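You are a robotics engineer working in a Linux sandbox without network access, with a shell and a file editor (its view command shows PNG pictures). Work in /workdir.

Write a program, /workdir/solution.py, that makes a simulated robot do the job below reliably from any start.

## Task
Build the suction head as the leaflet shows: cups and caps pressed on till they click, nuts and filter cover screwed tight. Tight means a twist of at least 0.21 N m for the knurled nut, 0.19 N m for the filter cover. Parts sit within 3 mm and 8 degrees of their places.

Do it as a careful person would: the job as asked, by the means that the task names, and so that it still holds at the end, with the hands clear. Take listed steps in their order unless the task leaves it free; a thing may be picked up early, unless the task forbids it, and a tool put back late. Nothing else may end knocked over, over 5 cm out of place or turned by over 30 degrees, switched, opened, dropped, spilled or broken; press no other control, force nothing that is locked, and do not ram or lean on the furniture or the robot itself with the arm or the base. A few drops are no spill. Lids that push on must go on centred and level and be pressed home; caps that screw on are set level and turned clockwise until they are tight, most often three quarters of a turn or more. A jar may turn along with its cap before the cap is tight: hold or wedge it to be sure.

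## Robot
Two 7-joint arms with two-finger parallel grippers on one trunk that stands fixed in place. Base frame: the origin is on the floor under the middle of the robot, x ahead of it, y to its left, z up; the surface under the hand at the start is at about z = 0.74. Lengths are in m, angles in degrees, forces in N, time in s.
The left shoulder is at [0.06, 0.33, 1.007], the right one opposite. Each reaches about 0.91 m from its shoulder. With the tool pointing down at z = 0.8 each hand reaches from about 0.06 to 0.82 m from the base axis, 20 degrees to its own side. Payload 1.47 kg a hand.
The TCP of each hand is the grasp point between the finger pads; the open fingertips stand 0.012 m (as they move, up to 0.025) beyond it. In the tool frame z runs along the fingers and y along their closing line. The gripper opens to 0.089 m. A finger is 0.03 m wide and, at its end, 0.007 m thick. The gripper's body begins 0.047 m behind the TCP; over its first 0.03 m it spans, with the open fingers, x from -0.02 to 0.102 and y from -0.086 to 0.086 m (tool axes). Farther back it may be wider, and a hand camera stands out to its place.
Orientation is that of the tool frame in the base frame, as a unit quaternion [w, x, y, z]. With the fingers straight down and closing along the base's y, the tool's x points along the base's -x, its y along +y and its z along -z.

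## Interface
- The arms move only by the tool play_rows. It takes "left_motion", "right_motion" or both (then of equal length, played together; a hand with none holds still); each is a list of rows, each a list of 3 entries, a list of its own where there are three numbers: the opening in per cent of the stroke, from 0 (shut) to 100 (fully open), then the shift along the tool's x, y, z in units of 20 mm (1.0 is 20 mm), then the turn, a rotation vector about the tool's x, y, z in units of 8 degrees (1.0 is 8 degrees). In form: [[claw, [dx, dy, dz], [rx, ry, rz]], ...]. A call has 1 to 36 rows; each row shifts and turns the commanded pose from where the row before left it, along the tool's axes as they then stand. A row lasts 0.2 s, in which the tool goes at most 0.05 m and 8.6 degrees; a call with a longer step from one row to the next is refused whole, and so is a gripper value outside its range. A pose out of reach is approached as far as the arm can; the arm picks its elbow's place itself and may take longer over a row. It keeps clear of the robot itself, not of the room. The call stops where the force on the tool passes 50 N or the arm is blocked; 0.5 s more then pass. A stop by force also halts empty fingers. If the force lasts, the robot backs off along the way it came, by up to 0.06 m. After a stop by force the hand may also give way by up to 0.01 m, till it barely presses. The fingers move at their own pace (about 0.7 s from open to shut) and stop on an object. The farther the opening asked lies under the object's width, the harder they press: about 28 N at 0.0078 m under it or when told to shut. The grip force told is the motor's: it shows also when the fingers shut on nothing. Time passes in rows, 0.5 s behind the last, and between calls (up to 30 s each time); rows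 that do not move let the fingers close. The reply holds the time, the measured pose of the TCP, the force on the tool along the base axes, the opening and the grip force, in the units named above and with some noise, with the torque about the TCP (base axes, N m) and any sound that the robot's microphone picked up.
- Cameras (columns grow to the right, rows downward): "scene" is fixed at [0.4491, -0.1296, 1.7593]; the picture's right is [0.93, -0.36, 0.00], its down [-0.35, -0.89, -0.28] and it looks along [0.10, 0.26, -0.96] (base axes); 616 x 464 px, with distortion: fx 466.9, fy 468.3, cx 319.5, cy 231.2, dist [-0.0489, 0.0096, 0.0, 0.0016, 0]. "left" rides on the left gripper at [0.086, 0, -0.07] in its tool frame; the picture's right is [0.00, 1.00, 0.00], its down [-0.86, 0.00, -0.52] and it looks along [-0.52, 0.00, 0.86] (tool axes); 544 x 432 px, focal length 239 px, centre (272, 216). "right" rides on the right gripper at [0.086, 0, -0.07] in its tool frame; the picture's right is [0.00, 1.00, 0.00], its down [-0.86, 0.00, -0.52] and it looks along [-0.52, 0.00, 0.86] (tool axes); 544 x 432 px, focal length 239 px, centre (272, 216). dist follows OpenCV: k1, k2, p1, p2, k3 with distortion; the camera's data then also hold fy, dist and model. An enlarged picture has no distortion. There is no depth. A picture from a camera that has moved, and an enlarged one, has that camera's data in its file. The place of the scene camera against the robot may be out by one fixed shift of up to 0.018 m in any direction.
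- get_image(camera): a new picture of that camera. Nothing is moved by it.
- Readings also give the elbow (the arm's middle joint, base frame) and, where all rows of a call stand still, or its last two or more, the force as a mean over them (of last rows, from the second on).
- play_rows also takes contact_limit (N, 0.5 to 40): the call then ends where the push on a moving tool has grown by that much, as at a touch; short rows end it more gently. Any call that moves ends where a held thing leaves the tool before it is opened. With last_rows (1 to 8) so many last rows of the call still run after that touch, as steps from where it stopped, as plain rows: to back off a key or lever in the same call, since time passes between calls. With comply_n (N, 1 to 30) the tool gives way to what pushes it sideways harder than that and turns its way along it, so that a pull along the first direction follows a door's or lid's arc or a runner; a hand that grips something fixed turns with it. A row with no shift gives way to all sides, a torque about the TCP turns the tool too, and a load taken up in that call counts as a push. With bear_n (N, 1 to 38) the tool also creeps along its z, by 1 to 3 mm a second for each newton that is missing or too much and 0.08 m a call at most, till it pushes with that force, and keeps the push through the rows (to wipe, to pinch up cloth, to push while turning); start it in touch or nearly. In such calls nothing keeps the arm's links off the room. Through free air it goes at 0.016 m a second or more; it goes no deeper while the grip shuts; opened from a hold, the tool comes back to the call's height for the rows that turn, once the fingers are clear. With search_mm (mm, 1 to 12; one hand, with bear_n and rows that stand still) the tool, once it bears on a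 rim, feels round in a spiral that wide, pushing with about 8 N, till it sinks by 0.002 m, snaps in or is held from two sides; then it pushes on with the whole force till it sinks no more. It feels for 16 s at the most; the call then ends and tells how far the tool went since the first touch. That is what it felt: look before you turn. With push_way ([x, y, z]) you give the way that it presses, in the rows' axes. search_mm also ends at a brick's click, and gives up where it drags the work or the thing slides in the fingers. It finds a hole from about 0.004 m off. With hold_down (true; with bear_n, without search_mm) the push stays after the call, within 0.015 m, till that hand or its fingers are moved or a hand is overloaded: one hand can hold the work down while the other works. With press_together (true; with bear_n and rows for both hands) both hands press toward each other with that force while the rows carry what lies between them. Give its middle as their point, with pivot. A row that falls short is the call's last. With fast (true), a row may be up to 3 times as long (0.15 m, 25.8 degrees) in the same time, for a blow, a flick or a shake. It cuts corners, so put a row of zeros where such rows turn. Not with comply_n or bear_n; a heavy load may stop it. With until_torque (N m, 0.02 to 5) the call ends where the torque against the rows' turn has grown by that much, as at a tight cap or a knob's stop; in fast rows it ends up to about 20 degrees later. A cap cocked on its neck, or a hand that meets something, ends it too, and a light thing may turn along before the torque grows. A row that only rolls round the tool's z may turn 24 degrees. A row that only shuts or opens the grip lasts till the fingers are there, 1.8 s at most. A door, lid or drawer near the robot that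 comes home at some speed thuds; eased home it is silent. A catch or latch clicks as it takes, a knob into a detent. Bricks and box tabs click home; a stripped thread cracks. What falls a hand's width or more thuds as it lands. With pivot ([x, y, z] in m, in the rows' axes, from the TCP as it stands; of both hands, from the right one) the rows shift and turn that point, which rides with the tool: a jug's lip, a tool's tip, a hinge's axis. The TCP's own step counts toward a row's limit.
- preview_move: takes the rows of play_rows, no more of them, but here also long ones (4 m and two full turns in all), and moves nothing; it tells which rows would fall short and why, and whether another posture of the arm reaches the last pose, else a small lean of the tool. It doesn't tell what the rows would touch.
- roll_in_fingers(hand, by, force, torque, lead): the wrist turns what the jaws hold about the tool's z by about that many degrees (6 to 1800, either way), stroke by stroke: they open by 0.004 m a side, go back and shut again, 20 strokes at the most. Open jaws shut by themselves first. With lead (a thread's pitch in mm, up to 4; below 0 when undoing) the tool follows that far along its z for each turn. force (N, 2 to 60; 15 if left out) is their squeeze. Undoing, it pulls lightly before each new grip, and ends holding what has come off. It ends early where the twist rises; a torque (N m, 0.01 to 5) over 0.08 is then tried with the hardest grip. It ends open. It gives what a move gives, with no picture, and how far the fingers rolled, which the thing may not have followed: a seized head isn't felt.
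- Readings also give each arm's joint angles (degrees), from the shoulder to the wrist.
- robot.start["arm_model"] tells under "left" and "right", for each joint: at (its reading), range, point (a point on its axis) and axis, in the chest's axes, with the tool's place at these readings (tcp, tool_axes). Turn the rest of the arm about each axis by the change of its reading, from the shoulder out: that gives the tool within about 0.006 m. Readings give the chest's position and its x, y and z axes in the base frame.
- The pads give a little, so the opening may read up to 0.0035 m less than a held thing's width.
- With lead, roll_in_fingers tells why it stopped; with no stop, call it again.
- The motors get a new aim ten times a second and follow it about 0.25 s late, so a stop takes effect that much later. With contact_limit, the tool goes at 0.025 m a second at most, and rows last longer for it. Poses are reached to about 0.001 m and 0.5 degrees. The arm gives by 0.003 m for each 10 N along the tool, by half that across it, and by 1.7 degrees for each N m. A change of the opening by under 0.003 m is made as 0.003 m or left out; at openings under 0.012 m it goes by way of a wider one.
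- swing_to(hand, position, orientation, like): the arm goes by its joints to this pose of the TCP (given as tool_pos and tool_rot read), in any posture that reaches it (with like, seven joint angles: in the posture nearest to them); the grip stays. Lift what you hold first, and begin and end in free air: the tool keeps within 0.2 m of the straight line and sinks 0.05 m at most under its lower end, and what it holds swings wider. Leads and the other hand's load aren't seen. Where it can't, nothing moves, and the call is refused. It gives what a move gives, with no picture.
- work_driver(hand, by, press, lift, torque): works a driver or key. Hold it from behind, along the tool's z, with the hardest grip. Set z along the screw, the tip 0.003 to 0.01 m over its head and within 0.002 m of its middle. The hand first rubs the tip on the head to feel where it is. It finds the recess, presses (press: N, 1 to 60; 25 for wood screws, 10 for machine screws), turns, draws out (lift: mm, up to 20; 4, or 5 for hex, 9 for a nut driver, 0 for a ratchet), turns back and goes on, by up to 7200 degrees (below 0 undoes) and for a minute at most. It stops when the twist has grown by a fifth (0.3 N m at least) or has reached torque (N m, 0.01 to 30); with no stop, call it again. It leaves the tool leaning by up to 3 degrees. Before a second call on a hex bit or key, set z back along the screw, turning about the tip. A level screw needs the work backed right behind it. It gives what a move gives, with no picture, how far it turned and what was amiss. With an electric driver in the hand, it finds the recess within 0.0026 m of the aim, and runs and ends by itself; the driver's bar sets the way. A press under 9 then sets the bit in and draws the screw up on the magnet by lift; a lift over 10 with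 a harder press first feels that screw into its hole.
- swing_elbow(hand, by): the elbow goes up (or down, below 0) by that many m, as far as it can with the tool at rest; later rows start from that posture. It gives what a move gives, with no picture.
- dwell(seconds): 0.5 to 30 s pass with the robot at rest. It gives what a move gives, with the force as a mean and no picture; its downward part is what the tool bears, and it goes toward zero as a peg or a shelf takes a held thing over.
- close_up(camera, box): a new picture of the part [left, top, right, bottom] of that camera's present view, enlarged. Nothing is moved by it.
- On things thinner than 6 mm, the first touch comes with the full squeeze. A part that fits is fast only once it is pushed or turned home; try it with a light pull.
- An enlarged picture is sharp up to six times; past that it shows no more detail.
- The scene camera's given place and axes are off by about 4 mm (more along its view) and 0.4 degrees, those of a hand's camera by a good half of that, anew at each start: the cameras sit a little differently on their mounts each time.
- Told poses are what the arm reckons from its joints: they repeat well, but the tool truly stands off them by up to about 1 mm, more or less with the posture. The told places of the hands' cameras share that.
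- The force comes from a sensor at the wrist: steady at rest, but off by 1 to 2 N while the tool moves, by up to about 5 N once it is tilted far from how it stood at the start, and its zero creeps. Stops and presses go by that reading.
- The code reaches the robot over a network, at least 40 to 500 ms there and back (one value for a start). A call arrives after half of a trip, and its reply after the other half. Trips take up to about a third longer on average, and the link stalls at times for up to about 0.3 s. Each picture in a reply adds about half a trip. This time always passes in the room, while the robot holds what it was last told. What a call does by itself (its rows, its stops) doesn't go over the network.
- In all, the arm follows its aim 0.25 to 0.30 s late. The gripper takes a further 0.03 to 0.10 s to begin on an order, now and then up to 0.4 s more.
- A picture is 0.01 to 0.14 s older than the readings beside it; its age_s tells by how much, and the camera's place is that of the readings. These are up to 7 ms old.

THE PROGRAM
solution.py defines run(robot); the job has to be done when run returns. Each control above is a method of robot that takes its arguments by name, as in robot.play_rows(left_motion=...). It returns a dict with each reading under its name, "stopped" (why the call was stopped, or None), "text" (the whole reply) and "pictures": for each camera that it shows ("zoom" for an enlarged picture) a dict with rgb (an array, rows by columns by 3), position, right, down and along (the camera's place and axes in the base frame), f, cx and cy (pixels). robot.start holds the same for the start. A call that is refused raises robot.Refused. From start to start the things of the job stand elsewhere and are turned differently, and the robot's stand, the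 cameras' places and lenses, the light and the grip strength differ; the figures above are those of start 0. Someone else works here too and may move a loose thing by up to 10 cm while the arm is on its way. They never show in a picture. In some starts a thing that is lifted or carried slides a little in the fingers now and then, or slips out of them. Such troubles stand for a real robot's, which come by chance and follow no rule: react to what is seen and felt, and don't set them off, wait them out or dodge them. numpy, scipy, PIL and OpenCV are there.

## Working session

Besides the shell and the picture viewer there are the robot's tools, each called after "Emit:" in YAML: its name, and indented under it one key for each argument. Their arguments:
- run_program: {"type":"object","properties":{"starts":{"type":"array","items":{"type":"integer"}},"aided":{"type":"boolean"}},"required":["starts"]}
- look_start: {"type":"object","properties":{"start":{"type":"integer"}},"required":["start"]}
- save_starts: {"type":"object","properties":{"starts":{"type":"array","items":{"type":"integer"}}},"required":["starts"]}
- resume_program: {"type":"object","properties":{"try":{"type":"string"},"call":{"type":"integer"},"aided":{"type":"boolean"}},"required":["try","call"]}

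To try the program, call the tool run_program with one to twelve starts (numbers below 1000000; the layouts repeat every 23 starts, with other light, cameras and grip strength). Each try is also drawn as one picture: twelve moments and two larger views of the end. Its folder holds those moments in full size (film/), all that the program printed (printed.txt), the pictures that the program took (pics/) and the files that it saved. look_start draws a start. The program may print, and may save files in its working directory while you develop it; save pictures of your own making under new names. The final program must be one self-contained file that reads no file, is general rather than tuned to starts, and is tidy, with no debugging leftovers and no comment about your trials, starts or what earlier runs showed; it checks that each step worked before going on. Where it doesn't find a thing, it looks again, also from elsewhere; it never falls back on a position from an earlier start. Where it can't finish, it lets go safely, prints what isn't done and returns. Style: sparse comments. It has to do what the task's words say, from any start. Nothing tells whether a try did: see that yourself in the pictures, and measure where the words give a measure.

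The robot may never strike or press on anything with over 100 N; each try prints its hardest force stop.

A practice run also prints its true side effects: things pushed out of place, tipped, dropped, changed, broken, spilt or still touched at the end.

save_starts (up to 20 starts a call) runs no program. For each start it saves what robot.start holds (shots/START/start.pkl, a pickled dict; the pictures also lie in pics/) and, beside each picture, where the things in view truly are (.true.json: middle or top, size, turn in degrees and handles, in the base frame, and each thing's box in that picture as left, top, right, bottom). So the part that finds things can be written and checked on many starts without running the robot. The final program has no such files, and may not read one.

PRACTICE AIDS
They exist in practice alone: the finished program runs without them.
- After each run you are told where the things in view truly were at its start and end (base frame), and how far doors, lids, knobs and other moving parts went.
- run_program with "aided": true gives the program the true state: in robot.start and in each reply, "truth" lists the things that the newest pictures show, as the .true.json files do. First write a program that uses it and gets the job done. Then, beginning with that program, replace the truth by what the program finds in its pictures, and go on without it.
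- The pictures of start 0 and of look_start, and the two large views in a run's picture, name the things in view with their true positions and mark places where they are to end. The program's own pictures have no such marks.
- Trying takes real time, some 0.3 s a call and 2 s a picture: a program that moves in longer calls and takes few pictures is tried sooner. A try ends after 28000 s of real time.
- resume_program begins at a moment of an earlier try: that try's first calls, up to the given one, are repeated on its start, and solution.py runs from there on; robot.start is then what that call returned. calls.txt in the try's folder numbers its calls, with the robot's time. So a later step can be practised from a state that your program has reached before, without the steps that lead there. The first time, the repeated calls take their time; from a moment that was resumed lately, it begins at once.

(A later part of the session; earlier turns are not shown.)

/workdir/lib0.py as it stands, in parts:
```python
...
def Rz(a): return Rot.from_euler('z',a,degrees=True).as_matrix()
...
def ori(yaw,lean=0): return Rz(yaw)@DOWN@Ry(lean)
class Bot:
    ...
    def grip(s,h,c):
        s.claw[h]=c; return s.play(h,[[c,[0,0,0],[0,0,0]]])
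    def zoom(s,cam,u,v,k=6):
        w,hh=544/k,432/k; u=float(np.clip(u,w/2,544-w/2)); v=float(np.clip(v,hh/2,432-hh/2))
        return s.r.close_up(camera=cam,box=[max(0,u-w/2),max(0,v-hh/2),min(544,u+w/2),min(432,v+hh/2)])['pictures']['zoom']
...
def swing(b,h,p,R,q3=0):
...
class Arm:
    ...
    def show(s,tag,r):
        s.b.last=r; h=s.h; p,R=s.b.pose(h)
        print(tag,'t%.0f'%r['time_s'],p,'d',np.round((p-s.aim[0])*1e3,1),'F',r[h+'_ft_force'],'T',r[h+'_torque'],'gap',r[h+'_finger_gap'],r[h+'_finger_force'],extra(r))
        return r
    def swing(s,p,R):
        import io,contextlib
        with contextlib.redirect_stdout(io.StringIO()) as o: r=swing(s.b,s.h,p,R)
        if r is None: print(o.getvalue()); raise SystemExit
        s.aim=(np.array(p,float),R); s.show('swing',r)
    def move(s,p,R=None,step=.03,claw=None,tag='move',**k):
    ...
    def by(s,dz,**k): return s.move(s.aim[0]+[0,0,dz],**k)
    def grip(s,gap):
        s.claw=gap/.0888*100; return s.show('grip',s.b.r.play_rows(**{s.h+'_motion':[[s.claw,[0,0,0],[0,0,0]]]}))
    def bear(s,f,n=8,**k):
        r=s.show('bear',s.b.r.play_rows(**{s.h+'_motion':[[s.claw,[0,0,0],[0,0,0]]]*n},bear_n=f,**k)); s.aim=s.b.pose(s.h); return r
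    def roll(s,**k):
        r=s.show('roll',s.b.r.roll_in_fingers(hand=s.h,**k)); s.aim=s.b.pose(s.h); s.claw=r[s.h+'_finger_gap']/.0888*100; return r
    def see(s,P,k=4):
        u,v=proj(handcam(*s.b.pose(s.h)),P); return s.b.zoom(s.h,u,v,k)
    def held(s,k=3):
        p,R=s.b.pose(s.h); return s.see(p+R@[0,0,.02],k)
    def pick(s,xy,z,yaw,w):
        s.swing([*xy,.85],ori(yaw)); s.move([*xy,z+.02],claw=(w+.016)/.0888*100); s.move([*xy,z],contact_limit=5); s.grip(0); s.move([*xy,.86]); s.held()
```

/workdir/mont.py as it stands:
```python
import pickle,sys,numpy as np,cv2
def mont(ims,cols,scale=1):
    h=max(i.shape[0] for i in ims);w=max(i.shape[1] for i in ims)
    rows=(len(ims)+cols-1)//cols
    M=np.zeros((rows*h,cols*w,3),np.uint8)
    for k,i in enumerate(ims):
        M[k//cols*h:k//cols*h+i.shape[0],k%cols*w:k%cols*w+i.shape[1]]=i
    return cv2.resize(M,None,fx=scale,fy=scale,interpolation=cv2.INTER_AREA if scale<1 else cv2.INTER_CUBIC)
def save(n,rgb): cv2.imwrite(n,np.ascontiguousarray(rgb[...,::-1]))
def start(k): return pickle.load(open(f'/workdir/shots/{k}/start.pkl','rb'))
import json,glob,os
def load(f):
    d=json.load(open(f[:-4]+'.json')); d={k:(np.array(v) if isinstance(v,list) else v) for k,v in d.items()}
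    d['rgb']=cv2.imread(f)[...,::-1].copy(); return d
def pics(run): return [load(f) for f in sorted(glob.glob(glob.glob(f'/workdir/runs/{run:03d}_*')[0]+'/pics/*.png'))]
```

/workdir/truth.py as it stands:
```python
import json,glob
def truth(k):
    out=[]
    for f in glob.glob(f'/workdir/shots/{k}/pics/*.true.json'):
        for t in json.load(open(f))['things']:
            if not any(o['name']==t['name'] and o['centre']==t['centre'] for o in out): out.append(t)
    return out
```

View /workdir/view/a.png

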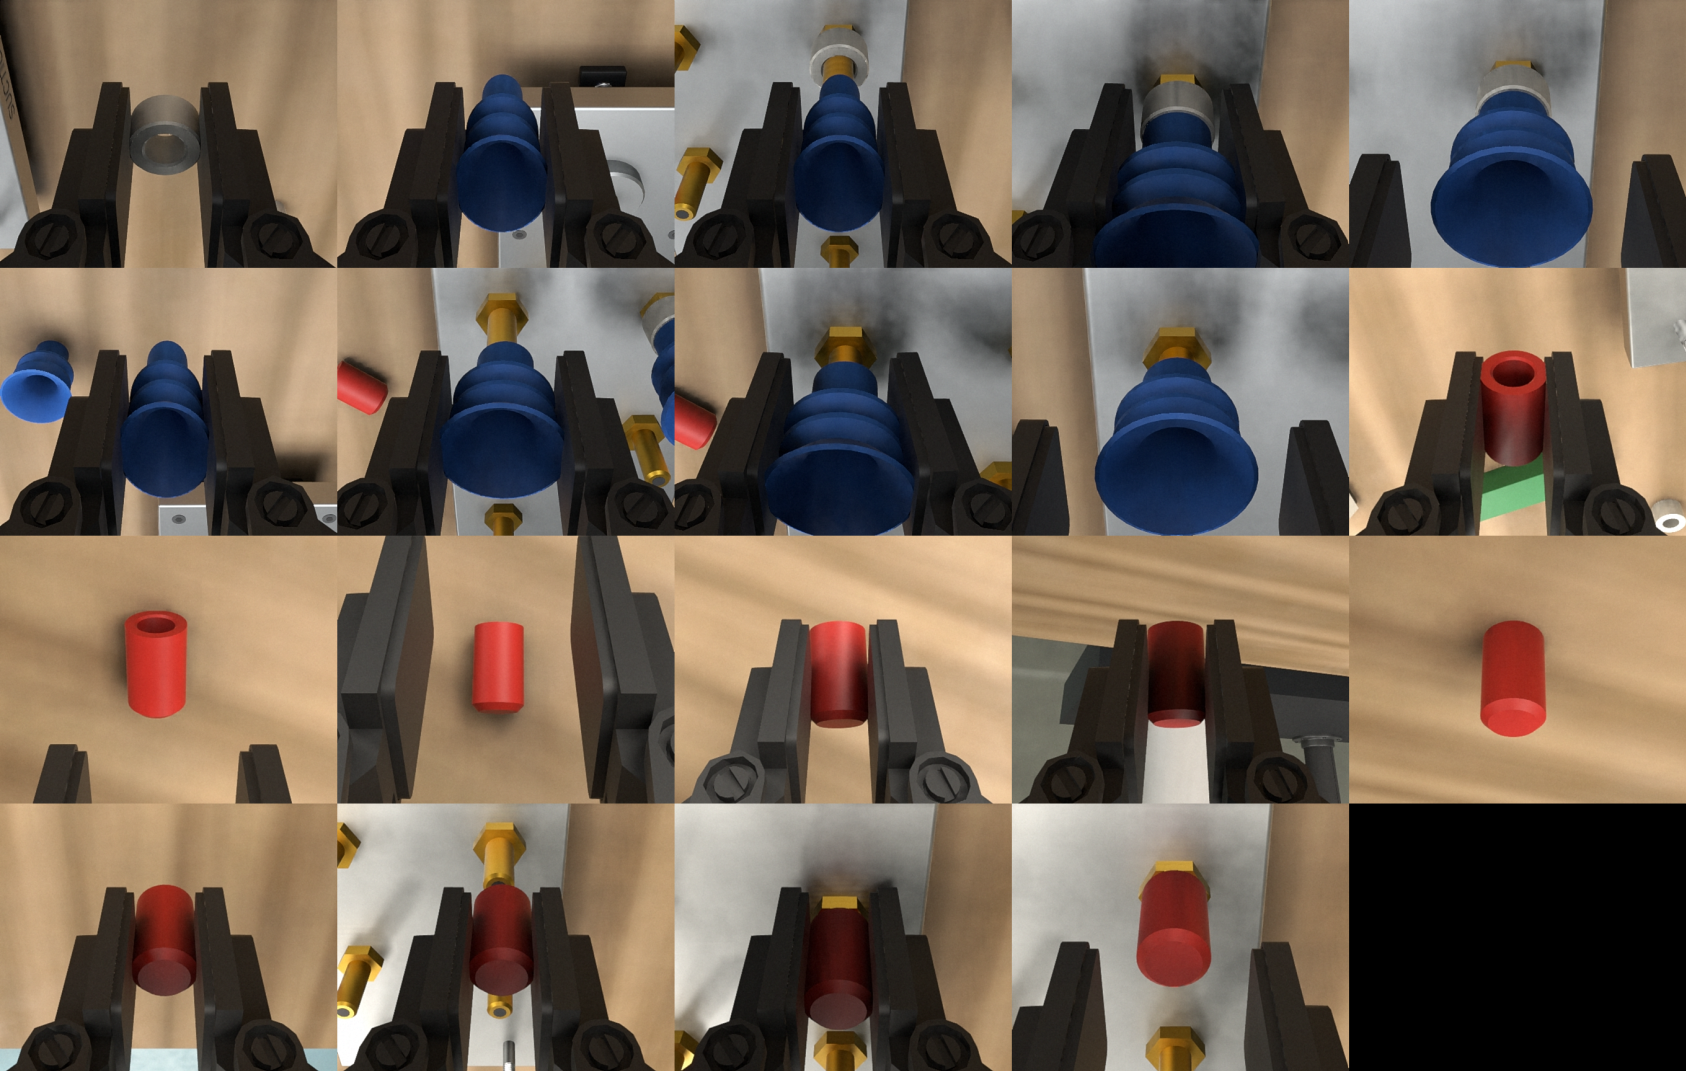

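```bash
cd /workdir; cat > col.py <<'E'
from mont import *
from truth import *
from ba0 import ray,hit
import collections
out=collections.defaultdict(list); woods=[]
for k in list(range(40))+[46,69]:
    s=start(k)
    for h in ('left','right'):
        p=s['pictures'][h]; im=p['rgb'].astype(np.float32)+2
        L=np.log(im); ch=np.stack([L[...,0]-L[...,1],L[...,2]-L[...,1],L[...,1]],-1)
        w=np.median(ch[20:220,60:480].reshape(-1,3),0); woods.append(w)
        ch=ch-w
        v,u=np.mgrid[20:220:7,60:480:7]; out['wood']+=list(ch[v,u].reshape(-1,3)[::5])
        for t in json.load(open(f'shots/{k}/pics/000_{h}.true.json'))['things']:
            l,tp,r,b=t['box']
            if b>250 or r-l<8: continue
            c=ch[tp:b+1,l:r+1].reshape(-1,3); d=np.linalg.norm(c[:,:2],axis=1); c=c[d>np.percentile(d,70)]
            out[t['name']].append(np.median(c,0))
np.set_printoptions(precision=2,suppress=True)
print('woods',np.percentile(woods,[0,50,100],axis=0).T.ravel())
for n,v in out.items(): print(n,len(v),*np.percentile(v,[1,10,50,90,99],axis=0).T)
E
python3 col.py; python3 - <<'E'
import sys; sys.path.insert(0,'/workdir')
from mont import *
Q=pics(4)[3:]; T=pics(7)[3:]; U=[load(f) for f in sorted(glob.glob('/workdir/runs/009_start23/pics/*zoom.png'))]
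ims=[]
for p in (Q[0],Q[6],Q[7],Q[10],T[8],T[2],U[0],U[1]):
    L=np.log(cv2.GaussianBlur(p['rgb'].astype(np.float32),(0,0),.8)+4); a=L[...,0]-L[...,1];b=L[...,2]-L[...,1]
    w=np.median(a),np.median(b)
    ims.append(np.clip(np.stack([128+250*(a-.22),128+0*a,128+250*(b+.3)],-1),0,255).astype(np.uint8))
save('/workdir/view/a.png',mont(ims,4,.7))
E
```

```text
Traceback (most recent call last):
  File "/workdir/col.py", line 15, in <module>
    l,tp,r,b=t['box']
             ~^^^^^^^
KeyError: 'box'
```

View /workdir/view/a.png

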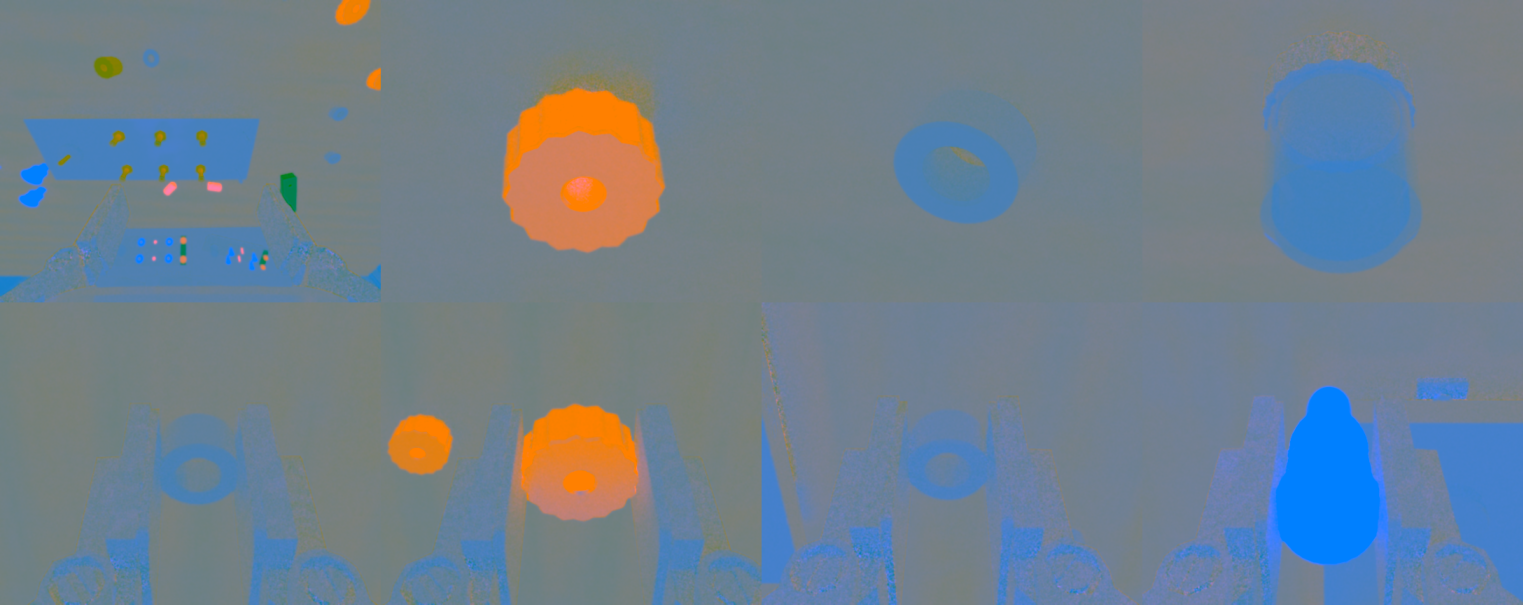

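```bash
cd /workdir && ls && cat lib0.py && cat e5.py && cat mont.py truth.py geo0.py ba0.py ov.py col.py
```

```text
ba0.py
cal4.pkl
cal8.pkl
col.py
e1.py
e2.py
e3.py
e4.py
e5.py
geo0.py
lib0.py
mont.py
ov.py
pics
runs
shots
solution.py
start0
truth.py
view
import time, pickle
import numpy as np, cv2
from scipy.spatial.transform import Rotation as Rot
np.set_printoptions(precision=4, suppress=True, linewidth=160)
def qR(q): return Rot.from_quat([q[1],q[2],q[3],q[0]]).as_matrix()
def Rq(R):
    x,y,z,w=Rot.from_matrix(R).as_quat(); return [w,x,y,z]
def Rz(a): return Rot.from_euler('z',a,degrees=True).as_matrix()
def Ry(a): return Rot.from_euler('y',a,degrees=True).as_matrix()
def Rx(a): return Rot.from_euler('x',a,degrees=True).as_matrix()
DOWN=np.diag([-1.,1,-1])
def ori(yaw,lean=0): return Rz(yaw)@DOWN@Ry(lean)
class Bot:
    def __init__(s,robot):
        s.r=robot; s.last=robot.start; s.claw={'left':100,'right':100}; s.log=[]
    def pose(s,h): return np.array(s.last[h+'_tool_pos']),qR(s.last[h+'_tool_rot'])
    def rows(s,h,p,R,step=0.04,ast=8,claw=None):
        p0,R0=s.pose(h); p=np.array(p,float); R=R0 if R is None else R
        w=Rot.from_matrix(R0.T@R).as_rotvec()
        n=max(1,int(np.ceil(max(np.linalg.norm(p-p0)/step,np.degrees(np.linalg.norm(w))/ast))))
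        if claw is not None: s.claw[h]=claw
        out=[]
        for i in range(n):
            Ri=R0@Rot.from_rotvec(w*i/n).as_matrix()
            out.append([float(s.claw[h]),(Ri.T@(p-p0)/n/.02).tolist(),(np.degrees(w)/n/8).tolist()])
        return out
    def play(s,h,rows,**k):
        t=time.time()
        for i in range(0,len(rows),36):
            r=s.r.play_rows(**{h+'_motion':rows[i:i+36]},**k); s.last=r
            if r['stopped']: print('STOP',r['stopped']); break
        return r
    def go(s,h,p,R=None,step=.04,claw=None,**k):
        r=s.play(h,s.rows(h,p,R,step=step,claw=claw),**k)
        p1,R1=s.pose(h)
        print('go',h,np.array(p),'err',(p1-p)*1000,'' if R is None else np.degrees(Rot.from_matrix(R1@R.T).as_rotvec()),'t',r['time_s'],'F',r[h+'_ft_force'],'gap',r[h+'_finger_gap'],r[h+'_joint angles'])
        return r
    def grip(s,h,c):
        s.claw[h]=c; return s.play(h,[[c,[0,0,0],[0,0,0]]])
    def zoom(s,cam,u,v,k=6):
        w,hh=544/k,432/k; u=float(np.clip(u,w/2,544-w/2)); v=float(np.clip(v,hh/2,432-hh/2))
        return s.r.close_up(camera=cam,box=[max(0,u-w/2),max(0,v-hh/2),min(544,u+w/2),min(432,v+hh/2)])['pictures']['zoom']
def proj(pic,P):
    P=np.asarray(P,float);d=P-pic['position']
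    x=d@pic['right']/(d@pic['along']);y=d@pic['down']/(d@pic['along'])
    return np.stack([pic['cx']+pic['f']*x,pic['cy']+pic.get('fy',pic['f'])*y],-1)
def handcam(p,R):
    return dict(position=p+R@[.086,0,-.0707],right=R@[0,1,0],down=R@[-.855,0,-.518],along=R@[-.518,0,.855],f=238.8,cx=272,cy=216)
def rot(axis,a):
    x,y,z=axis; K=np.array([[0,-z,y],[z,0,-x],[-y,x,0]])
    return np.eye(3)+np.sin(a)*K+(1-np.cos(a))*K@K
class Kin:
    def __init__(s,start,h):
        m=start['arm_model'][h]; C=np.array(start['chest axes']).T; c=np.array(start['chest position'])
        s.at=np.array(m['at']); s.rng=np.array(m['range']); s.pt=np.array(m['point'])@C.T+c
        s.ax=np.array(m['axis'])@C.T; s.ax/=np.linalg.norm(s.ax,axis=1)[:,None]
        s.tcp=C@m['tcp']+c; s.R=Rot.from_matrix(C@np.array(m['tool_axes']).T).as_matrix()
    def fk(s,q):
        R=np.eye(3);t=np.zeros(3);pts=[];axs=[]
        for i in range(7):
            pts.append(R@s.pt[i]+t);axs.append(R@s.ax[i])
            Q=rot(s.ax[i],np.radians(q[i]-s.at[i])); t=t+R@(s.pt[i]-Q@s.pt[i]); R=R@Q
        return R@s.tcp+t,R@s.R,np.array(pts),np.array(axs)
    def ik(s,p,R,q,fix=2):
        q=np.array(q,float); free=[i for i in range(7) if i!=fix]
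        for it in range(60):
            p1,R1,pts,axs=s.fk(q)
            e=np.r_[p-p1,.3*Rot.from_matrix(R@R1.T).as_rotvec()]
            if np.linalg.norm(e)<1e-4: q[6]=(q[6]+180)%360-180; return q
            J=np.vstack([np.cross(axs,p1-pts).T,.3*axs.T])[:,free]
            d=np.degrees(J.T@np.linalg.solve(J@J.T+1e-4*np.eye(6),e)); q[free]+=d*min(1,25/np.abs(d).max())
        return None
def swing(b,h,p,R,q3=0):
    K=Kin(b.r.start,h); p=np.array(p,float); sg=-1 if h=='left' else 1
    az=np.degrees(np.arctan2(p[1]-(.33 if h=='left' else -.33),p[0]-.06))*sg
    q=None
    for q7 in (0,120,-120):
        q=K.ik(p,R,[az,20,q3,90,0,70,q7])
        if q is not None: break
    t=time.time(); t0=b.last['time_s']
    try: r=b.r.swing_to(hand=h,position=p.tolist(),orientation=[float(x) for x in Rq(R)],like=None if q is None else q.tolist())
    except b.r.Refused as e: print('REFUSED',e,q); return
    b.last=r; p1,R1=b.pose(h)
    print('swing',h,p,'err',(p1-p)*1000,np.degrees(Rot.from_matrix(R1@R.T).as_rotvec()),'dt %.1f real %.1f'%(r['time_s']-t0,time.time()-t),np.round(q,0) if q is not None else None,r[h+'_joint angles'],r['stopped'])
    return r
import re
def extra(r):
    return [l for l in r['text'].split('\n') if not re.match(r'(time_s|left_|right_|chest|.* joints allow)',l)]
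class Arm:
    def __init__(s,b,h): s.b=b; s.h=h; s.aim=b.pose(h); s.claw=100
    def show(s,tag,r):
        s.b.last=r; h=s.h; p,R=s.b.pose(h)
        print(tag,'t%.0f'%r['time_s'],p,'d',np.round((p-s.aim[0])*1e3,1),'F',r[h+'_ft_force'],'T',r[h+'_torque'],'gap',r[h+'_finger_gap'],r[h+'_finger_force'],extra(r))
        return r
    def swing(s,p,R):
        import io,contextlib
        with contextlib.redirect_stdout(io.StringIO()) as o: r=swing(s.b,s.h,p,R)
        if r is None: print(o.getvalue()); raise SystemExit
        s.aim=(np.array(p,float),R); s.show('swing',r)
    def move(s,p,R=None,step=.03,claw=None,tag='move',**k):
        p0,R0=s.aim; p=np.array(p,float); R=R0 if R is None else R
        if claw is not None: s.claw=claw
        w=Rot.from_matrix(R0.T@R).as_rotvec()
        n=max(1,int(np.ceil(max(np.linalg.norm(p-p0)/step,np.degrees(np.linalg.norm(w))/8))))
        rows=[[float(s.claw),((R0@Rot.from_rotvec(w*i/n).as_matrix()).T@(p-p0)/n/.02).tolist(),(np.degrees(w)/n/8).tolist()] for i in range(n)]
        r=s.b.r.play_rows(**{s.h+'_motion':rows},**k); s.aim=(p,R); s.show(tag,r)
        if r['stopped']: s.aim=s.b.pose(s.h)
        return r
    def by(s,dz,**k): return s.move(s.aim[0]+[0,0,dz],**k)
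    def grip(s,gap):
        s.claw=gap/.0888*100; return s.show('grip',s.b.r.play_rows(**{s.h+'_motion':[[s.claw,[0,0,0],[0,0,0]]]}))
    def bear(s,f,n=8,**k):
        r=s.show('bear',s.b.r.play_rows(**{s.h+'_motion':[[s.claw,[0,0,0],[0,0,0]]]*n},bear_n=f,**k)); s.aim=s.b.pose(s.h); return r
    def roll(s,**k):
        r=s.show('roll',s.b.r.roll_in_fingers(hand=s.h,**k)); s.aim=s.b.pose(s.h); s.claw=r[s.h+'_finger_gap']/.0888*100; return r
    def see(s,P,k=4):
        u,v=proj(handcam(*s.b.pose(s.h)),P); return s.b.zoom(s.h,u,v,k)
    def held(s,k=3):
        p,R=s.b.pose(s.h); return s.see(p+R@[0,0,.02],k)
    def pick(s,xy,z,yaw,w):
        s.swing([*xy,.85],ori(yaw)); s.move([*xy,z+.02],claw=(w+.016)/.0888*100); s.move([*xy,z],contact_limit=5); s.grip(0); s.move([*xy,.86]); s.held()
def run(robot):
    b=Bot(robot); L=Arm(b,'left'); R=Arm(b,'right'); c=np.array([.6494,.0751])
    x=robot.start['left_tool_pos'][0]
    if abs(x-.4131)<1e-3:
        L.pick([.772,.322],.767,17,.024)
        t=c+[0,.12]
        L.swing([*t,.84],ori(0)); L.move([*t,.803],contact_limit=5,step=.005); L.grip(.04); L.by(.05)
        L.pick([.474,.305],.769,90,.028)
        t=c+[-.034,.12]
        L.swing([*t,.86],ori(30)); L.move([*t,.842]); L.move([*t,.82],contact_limit=3,step=.004); 
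        for i in range(3): r=L.roll(by=1800,torque=.3,lead=1.0); print(r['left_joint angles'])
        L.grip(0); r=L.move(L.aim[0],L.aim[1]@Rz(24),until_torque=.3)
        L.grip(.04);L.by(.05); L.see([*t,.8])
    elif abs(x-.391)<1e-3:
        L.move([.35,.4,1.05])
        R.pick([.522,.067],.767,90,.02)
        t=c+[-.03,-.06]
        R.swing([*t,.86],ori(90)); R.move([*t,.838]); R.move([*t,.805],contact_limit=4,step=.005); R.grip(.032); R.by(.05)
        for xy,t in (([.702,-.158],t),([.7,-.253],c+[.03,-.06])):
            R.pick(xy,.774,90,.034)
            R.swing([*t,.87],ori(90)); R.move([*t,.845]); R.held(); R.move([*t,.815],contact_limit=3,step=.004)
            for f in (6,10,15,20,25): R.bear(f)
            R.held(); R.grip(.046); R.by(.05); R.see([*t,.8])
    elif not hasattr(robot,'x') and robot.start['left_joint angles'][0]>60:
        L.move([.35,.4,1.05])
        t=c+[0,-.14]
        R.pick([.532,.014],.78,90,.023)
        R.swing([*t,.87],ori(90)); R.move([*t,.855]); R.held(); R.move([*t,.82],contact_limit=4,step=.005); R.bear(10); R.grip(.035); R.by(.05);R.see([*t,.8])
        R.pick([.559,-.188],.785,90,.046)
        R.swing([*t,.89],ori(90)); R.move([*t,.875]); R.held(); R.move([*t,.82],contact_limit=4,step=.005); R.bear(5); 
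        for i in range(2): r=R.roll(by=1800,torque=.28,lead=1.5); print(r['right_joint angles'])
        R.by(.06);R.see([*t,.8],3)
    else:
        print(robot.start['left_joint angles'])
        L.pick([.748,.167],.7665,80,.017)
        s=np.array([.5,.5,.7485]); o=Rz(21)@[1,0,0]
        L.swing([.5,.5,.82],ori(201)); L.move([.5,.5,.775]); L.move([.5,.5,.764],contact_limit=3,step=.004); L.grip(.03); L.by(.06); L.see(s)
        Q=ori(201,60); p=s-.003*o; p[2]=.7415; p=p-Q@[-.015,0,.025]
        L.swing(p+[0,0,.08],Q); L.see(s); L.move(p+[0,0,.02]); L.move(p,contact_limit=4,step=.005); L.grip(0); ct=Q.T@(s-b.pose('left')[0]); print(ct)
        L.by(.08); L.held(); Q=ori(201,-30); p=np.array([.5,.5,.7535])-Q@ct
        L.swing(p+[0,0,.08],Q); L.held(); L.move(p+[0,0,.015]); L.move(p-[0,0,.003],contact_limit=3,step=.003); L.grip(.03); L.by(.06); L.see([.5,.5,.75])
        L.pick([.5,.5],.775,90,.017); t=c+[-.03,0]
        L.swing([*t,.87],ori(90)); L.move([*t,.848]); L.held(); L.move([*t,.81],contact_limit=3,step=.004)
        for f in (6,10,15,20,25): L.bear(f)
        L.held(); L.grip(.03); L.by(.05); L.see([*t,.8])
import pickle,sys,numpy as np,cv2
def mont(ims,cols,scale=1):
    h=max(i.shape[0] for i in ims);w=max(i.shape[1] for i in ims)
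    rows=(len(ims)+cols-1)//cols
    M=np.zeros((rows*h,cols*w,3),np.uint8)
    for k,i in enumerate(ims):
        M[k//cols*h:k//cols*h+i.shape[0],k%cols*w:k%cols*w+i.shape[1]]=i
    return cv2.resize(M,None,fx=scale,fy=scale,interpolation=cv2.INTER_AREA if scale<1 else cv2.INTER_CUBIC)
def save(n,rgb): cv2.imwrite(n,np.ascontiguousarray(rgb[...,::-1]))
def start(k): return pickle.load(open(f'/workdir/shots/{k}/start.pkl','rb'))
import json,glob,os
def load(f):
    d=json.load(open(f[:-4]+'.json')); d={k:(np.array(v) if isinstance(v,list) else v) for k,v in d.items()}
    d['rgb']=cv2.imread(f)[...,::-1].copy(); return d
def pics(run): return [load(f) for f in sorted(glob.glob(glob.glob(f'/workdir/runs/{run:03d}_*')[0]+'/pics/*.png'))]
import json,glob
def truth(k):
    out=[]
    for f in glob.glob(f'/workdir/shots/{k}/pics/*.true.json'):
        for t in json.load(open(f))['things']:
            if not any(o['name']==t['name'] and o['centre']==t['centre'] for o in out): out.append(t)
    return out
import numpy as np,cv2
def proj(pic,P):
    P=np.asarray(P,float);d=P-pic['position']
    x=d@pic['right']/(d@pic['along']);y=d@pic['down']/(d@pic['along'])
    if 'dist' in pic:
        k1,k2,p1,p2,k3=pic['dist'];r2=x*x+y*y;k=1+k1*r2+k2*r2**2+k3*r2**3
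        x,y=x*k+2*p1*x*y+p2*(r2+2*x*x),y*k+p1*(r2+2*y*y)+2*p2*x*y
    return np.stack([pic['cx']+pic['f']*x,pic['cy']+pic.get('fy',pic['f'])*y],-1)
def top(pic,z,x0=0.25,x1=1.15,y0=-0.55,y1=0.6,res=0.002):
    X,Y=np.meshgrid(np.arange(x1,x0,-res),np.arange(y1,y0,-res),indexing='ij')
    uv=proj(pic,np.stack([X,Y,np.full_like(X,z)],-1)).astype(np.float32)
    return cv2.remap(pic['rgb'],uv[...,0],uv[...,1],cv2.INTER_CUBIC)
from mont import *
from lib0 import *
from scipy.optimize import least_squares
from scipy import ndimage as ndi
def ray(pic,u,v):
    d=pic['along']+np.multiply.outer((np.asarray(u)-pic['cx'])/pic['f'],pic['right'])+np.multiply.outer((np.asarray(v)-pic['cy'])/pic['f'],pic['down']); return d
def hit(pic,u,v,z):
    d=ray(pic,u,v); return pic['position']+d*((z-pic['position'][2])/d[...,2])[...,None]
def bores(pic):
    im=cv2.GaussianBlur(pic['rgb'].astype(np.float32),(0,0),.7)+4
    y=(np.minimum(im[...,0],im[...,1]*1.3)-im[...,2])/im.max(2)
    m=y>0.4; holes=ndi.binary_fill_holes(m)&~m
    lab,n=ndi.label(holes); out=[]
    for i,sl in enumerate(ndi.find_objects(lab)):
        mm=lab==i+1; a=mm.sum()
        if a<25 or a>2500: continue
        ring=ndi.binary_dilation(mm,iterations=3)&~ndi.binary_dilation(mm,iterations=1)
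        if im[mm].mean()>0.9*im[...,0][ring].mean(): continue
        v,u=np.nonzero(mm); out.append((u.mean(),v.mean(),a))
    return np.array(out)
if __name__=='__main__':
  P=pics(5)[3:]
  for grp in (P[:8],P[8:12]):
    obs=[]
    for k,p in enumerate(grp):
        for u,v,a in bores(p):
            w=hit(p,u,v,.805); j=np.round((w[1]-.092)/.06); i=int(w[0]>.645)
            if abs(j)<2 and abs(w[0]-.645)<.05: obs.append((k,i*3+int(j)+1,u,v,a)); 
    def cam(p,x):
        M=np.c_[p['right'],p['down'],p['along']]; M2=M@Rot.from_rotvec(x[:3]).as_matrix()
        return dict(p,position=p['position']+M@x[3:6],right=M2[:,0],down=M2[:,1],along=M2[:,2])
    def res(x):
        N=x[8:].reshape(6,3); r=[(proj(cam(grp[k],x),N[j])+x[6]-[u,v]) for k,j,u,v,a in obs]
        return np.r_[np.ravel(r),x[:3]/.004*.3,x[3:6]/.002*.3,x[6]*.1,x[7]]
    x0=np.r_[np.zeros(8),np.ravel([[.615+.06*i,.092+.06*j,.805] for i in (0,1) for j in (-1,0,1)])]
    s=least_squares(res,x0,loss='soft_l1',f_scale=.5); x=s.x
    print(len(obs),np.degrees(x[:3]),x[3:6]*1000,x[6],'\n',x[8:].reshape(6,3)); print(np.round(s.fun[:2*len(obs)],1))
    print([round(2*np.sqrt(a/np.pi)*((x[8:].reshape(6,3)[j]-grp[k]['position'])@grp[k]['along'])/grp[k]['f']*1000,1) for k,j,u,v,a in obs])
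    pickle.dump((x,[cam(p,x) for p in grp]),open('cal%d.pkl'%len(grp),'wb'))
from ba0 import *
def cam(p,x):
    M=np.c_[p['right'],p['down'],p['along']]; M2=M@Rot.from_rotvec(x[:3]).as_matrix()
    return dict(p,position=p['position']+M@x[3:6],right=M2[:,0],down=M2[:,1],along=M2[:,2])
def circ(c,r,n=48):
    a=np.linspace(0,2*np.pi,n); return np.array(c)+r*np.c_[np.cos(a),np.sin(a),0*a]
def draw(p,curves,k=2,crop=None):
    im=cv2.resize(p['rgb'],None,fx=k,fy=k,interpolation=cv2.INTER_CUBIC)
    for c in curves:
        for u,v in (proj(p,c)+0)*k-.5: 
            if 0<=u<im.shape[1]-1 and 0<=v<im.shape[0]-1: im[int(round(v)),int(round(u))]=(255,0,255)
    return im
xl=pickle.load(open('cal8.pkl','rb'))[0]
xr=np.array([np.radians(.1),0,0,-.0019,0,0])
from mont import *
from truth import *
from ba0 import ray,hit
import collections
out=collections.defaultdict(list); woods=[]
for k in list(range(40))+[46,69]:
    s=start(k)
    for h in ('left','right'):
        p=s['pictures'][h]; im=p['rgb'].astype(np.float32)+2
        L=np.log(im); ch=np.stack([L[...,0]-L[...,1],L[...,2]-L[...,1],L[...,1]],-1)
        w=np.median(ch[20:220,60:480].reshape(-1,3),0); woods.append(w)
        ch=ch-w
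        v,u=np.mgrid[20:220:7,60:480:7]; out['wood']+=list(ch[v,u].reshape(-1,3)[::5])
        for t in json.load(open(f'shots/{k}/pics/000_{h}.true.json'))['things']:
            l,tp,r,b=t['box']
            if b>250 or r-l<8: continue
            c=ch[tp:b+1,l:r+1].reshape(-1,3); d=np.linalg.norm(c[:,:2],axis=1); c=c[d>np.percentile(d,70)]
            out[t['name']].append(np.median(c,0))
np.set_printoptions(precision=2,suppress=True)
print('woods',np.percentile(woods,[0,50,100],axis=0).T.ravel())
for n,v in out.items(): print(n,len(v),*np.percentile(v,[1,10,50,90,99],axis=0).T)
```

View /workdir/start0/pics/000_scene.png

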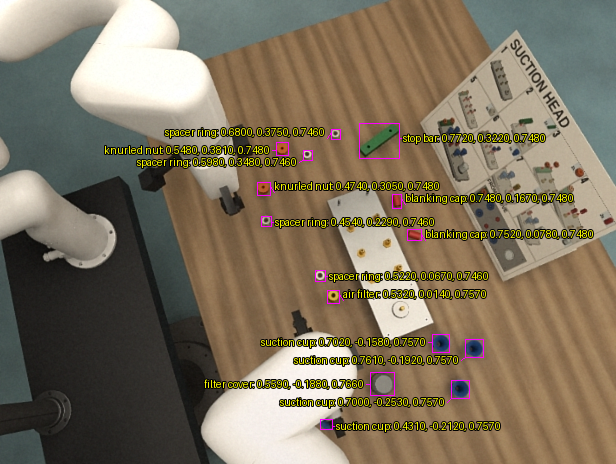

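```bash
cd /workdir && cat > e6.py <<'EOF'
_old=Arm
def run(robot):
    b=Bot(robot); L=Arm(b,'left'); R=Arm(b,'right'); c=np.array([.6494,.0751])
    L.move([.35,.4,1.05])
    t=c+[0,-.14]
    R.swing([*t,.88],ori(90)); R.see([*t,.79],3)
    R.swing([.532,.014,.84],ori(90)); R.see([.532,.014,.757],4)
    R.pick([.532,.014],.78,90,.023)
    R.swing([*t,.87],ori(90)); R.move([*t,.855]); R.held(); R.move([*t,.81],contact_limit=4,step=.005); R.bear(5); R.bear(10); R.held(); R.grip(.035); R.by(.06);R.see([*t,.8])
    R.swing([.559,-.188,.86],ori(90)); R.see([.559,-.188,.766],3)
    R.pick([.559,-.188],.785,90,.046)
    R.swing([*t,.9],ori(90)); R.move([*t,.885]); R.held(2); R.move([*t,.82],contact_limit=4,step=.005); R.bear(5); R.held(2)
    for i in range(2):
        r=R.roll(by=1800,torque=.28,lead=1.5); print(r['right_joint angles'])
        if r['stopped']: break
    R.grip(0)
    for k in range(4):
        R.move(R.aim[0],R.aim[1]@Rz(2)); R.show('dw',robot.dwell(seconds=.5))
        if abs(R.b.last['right_torque'][2])>.3: break
    R.grip(.06);R.by(.06);R.see([*t,.8],3)
EOF
cat lib0.py e5.py e6.py > solution.py; sed -i "s/            l,tp,r,b=t\['box'\]/            if 'box' not in t: continue\n            l,tp,r,b=t['box']/" col.py && python col.py
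```

```text
woods [ 0.07  0.18  0.25 -0.34 -0.25 -0.16  4.64  4.84  5.35]
wood 29232 [-0.38 -0.02 -0.    0.02  0.05] [-0.07 -0.03  0.    0.03  0.29] [-0.78 -0.14  0.    0.13  0.2 ]
spacer ring 118 [-0.21 -0.18 -0.16 -0.14 -0.13] [0.18 0.18 0.2  0.23 0.25] [0.16 0.4  0.53 0.65 0.72]
air filter 31 [0.01 0.07 0.09 0.11 0.13] [-1.31 -1.12 -1.02 -0.91 -0.81] [-0.68 -0.59 -0.46 -0.32 -0.19]
suction cup 167 [-0.98 -0.93 -0.86 -0.76 -0.68] [0.78 0.82 0.87 0.89 0.93] [-1.21 -1.01 -0.87 -0.74 -0.67]
knurled nut 97 [0.3  0.33 0.48 0.57 0.64] [-0.87 -0.66 -0.46 -0.16 -0.13] [-1.09 -0.96 -0.38 -0.02  0.07]
filter cover 43 [-0.23 -0.22 -0.21 -0.19 -0.18] [0.19 0.22 0.24 0.25 0.25] [-0.51 -0.17 -0.07  0.18  0.24]
stop bar 24 [-0.88 -0.82 -0.74 -0.63 -0.59] [-0.25 -0.23 -0.18 -0.11 -0.08] [-0.13 -0.06  0.02  0.12  0.16]
blanking cap 73 [0.81 0.86 0.95 1.09 1.14] [-0.07  0.03  0.07  0.11  0.13] [-1.49 -1.22 -1.   -0.81 -0.71]
```

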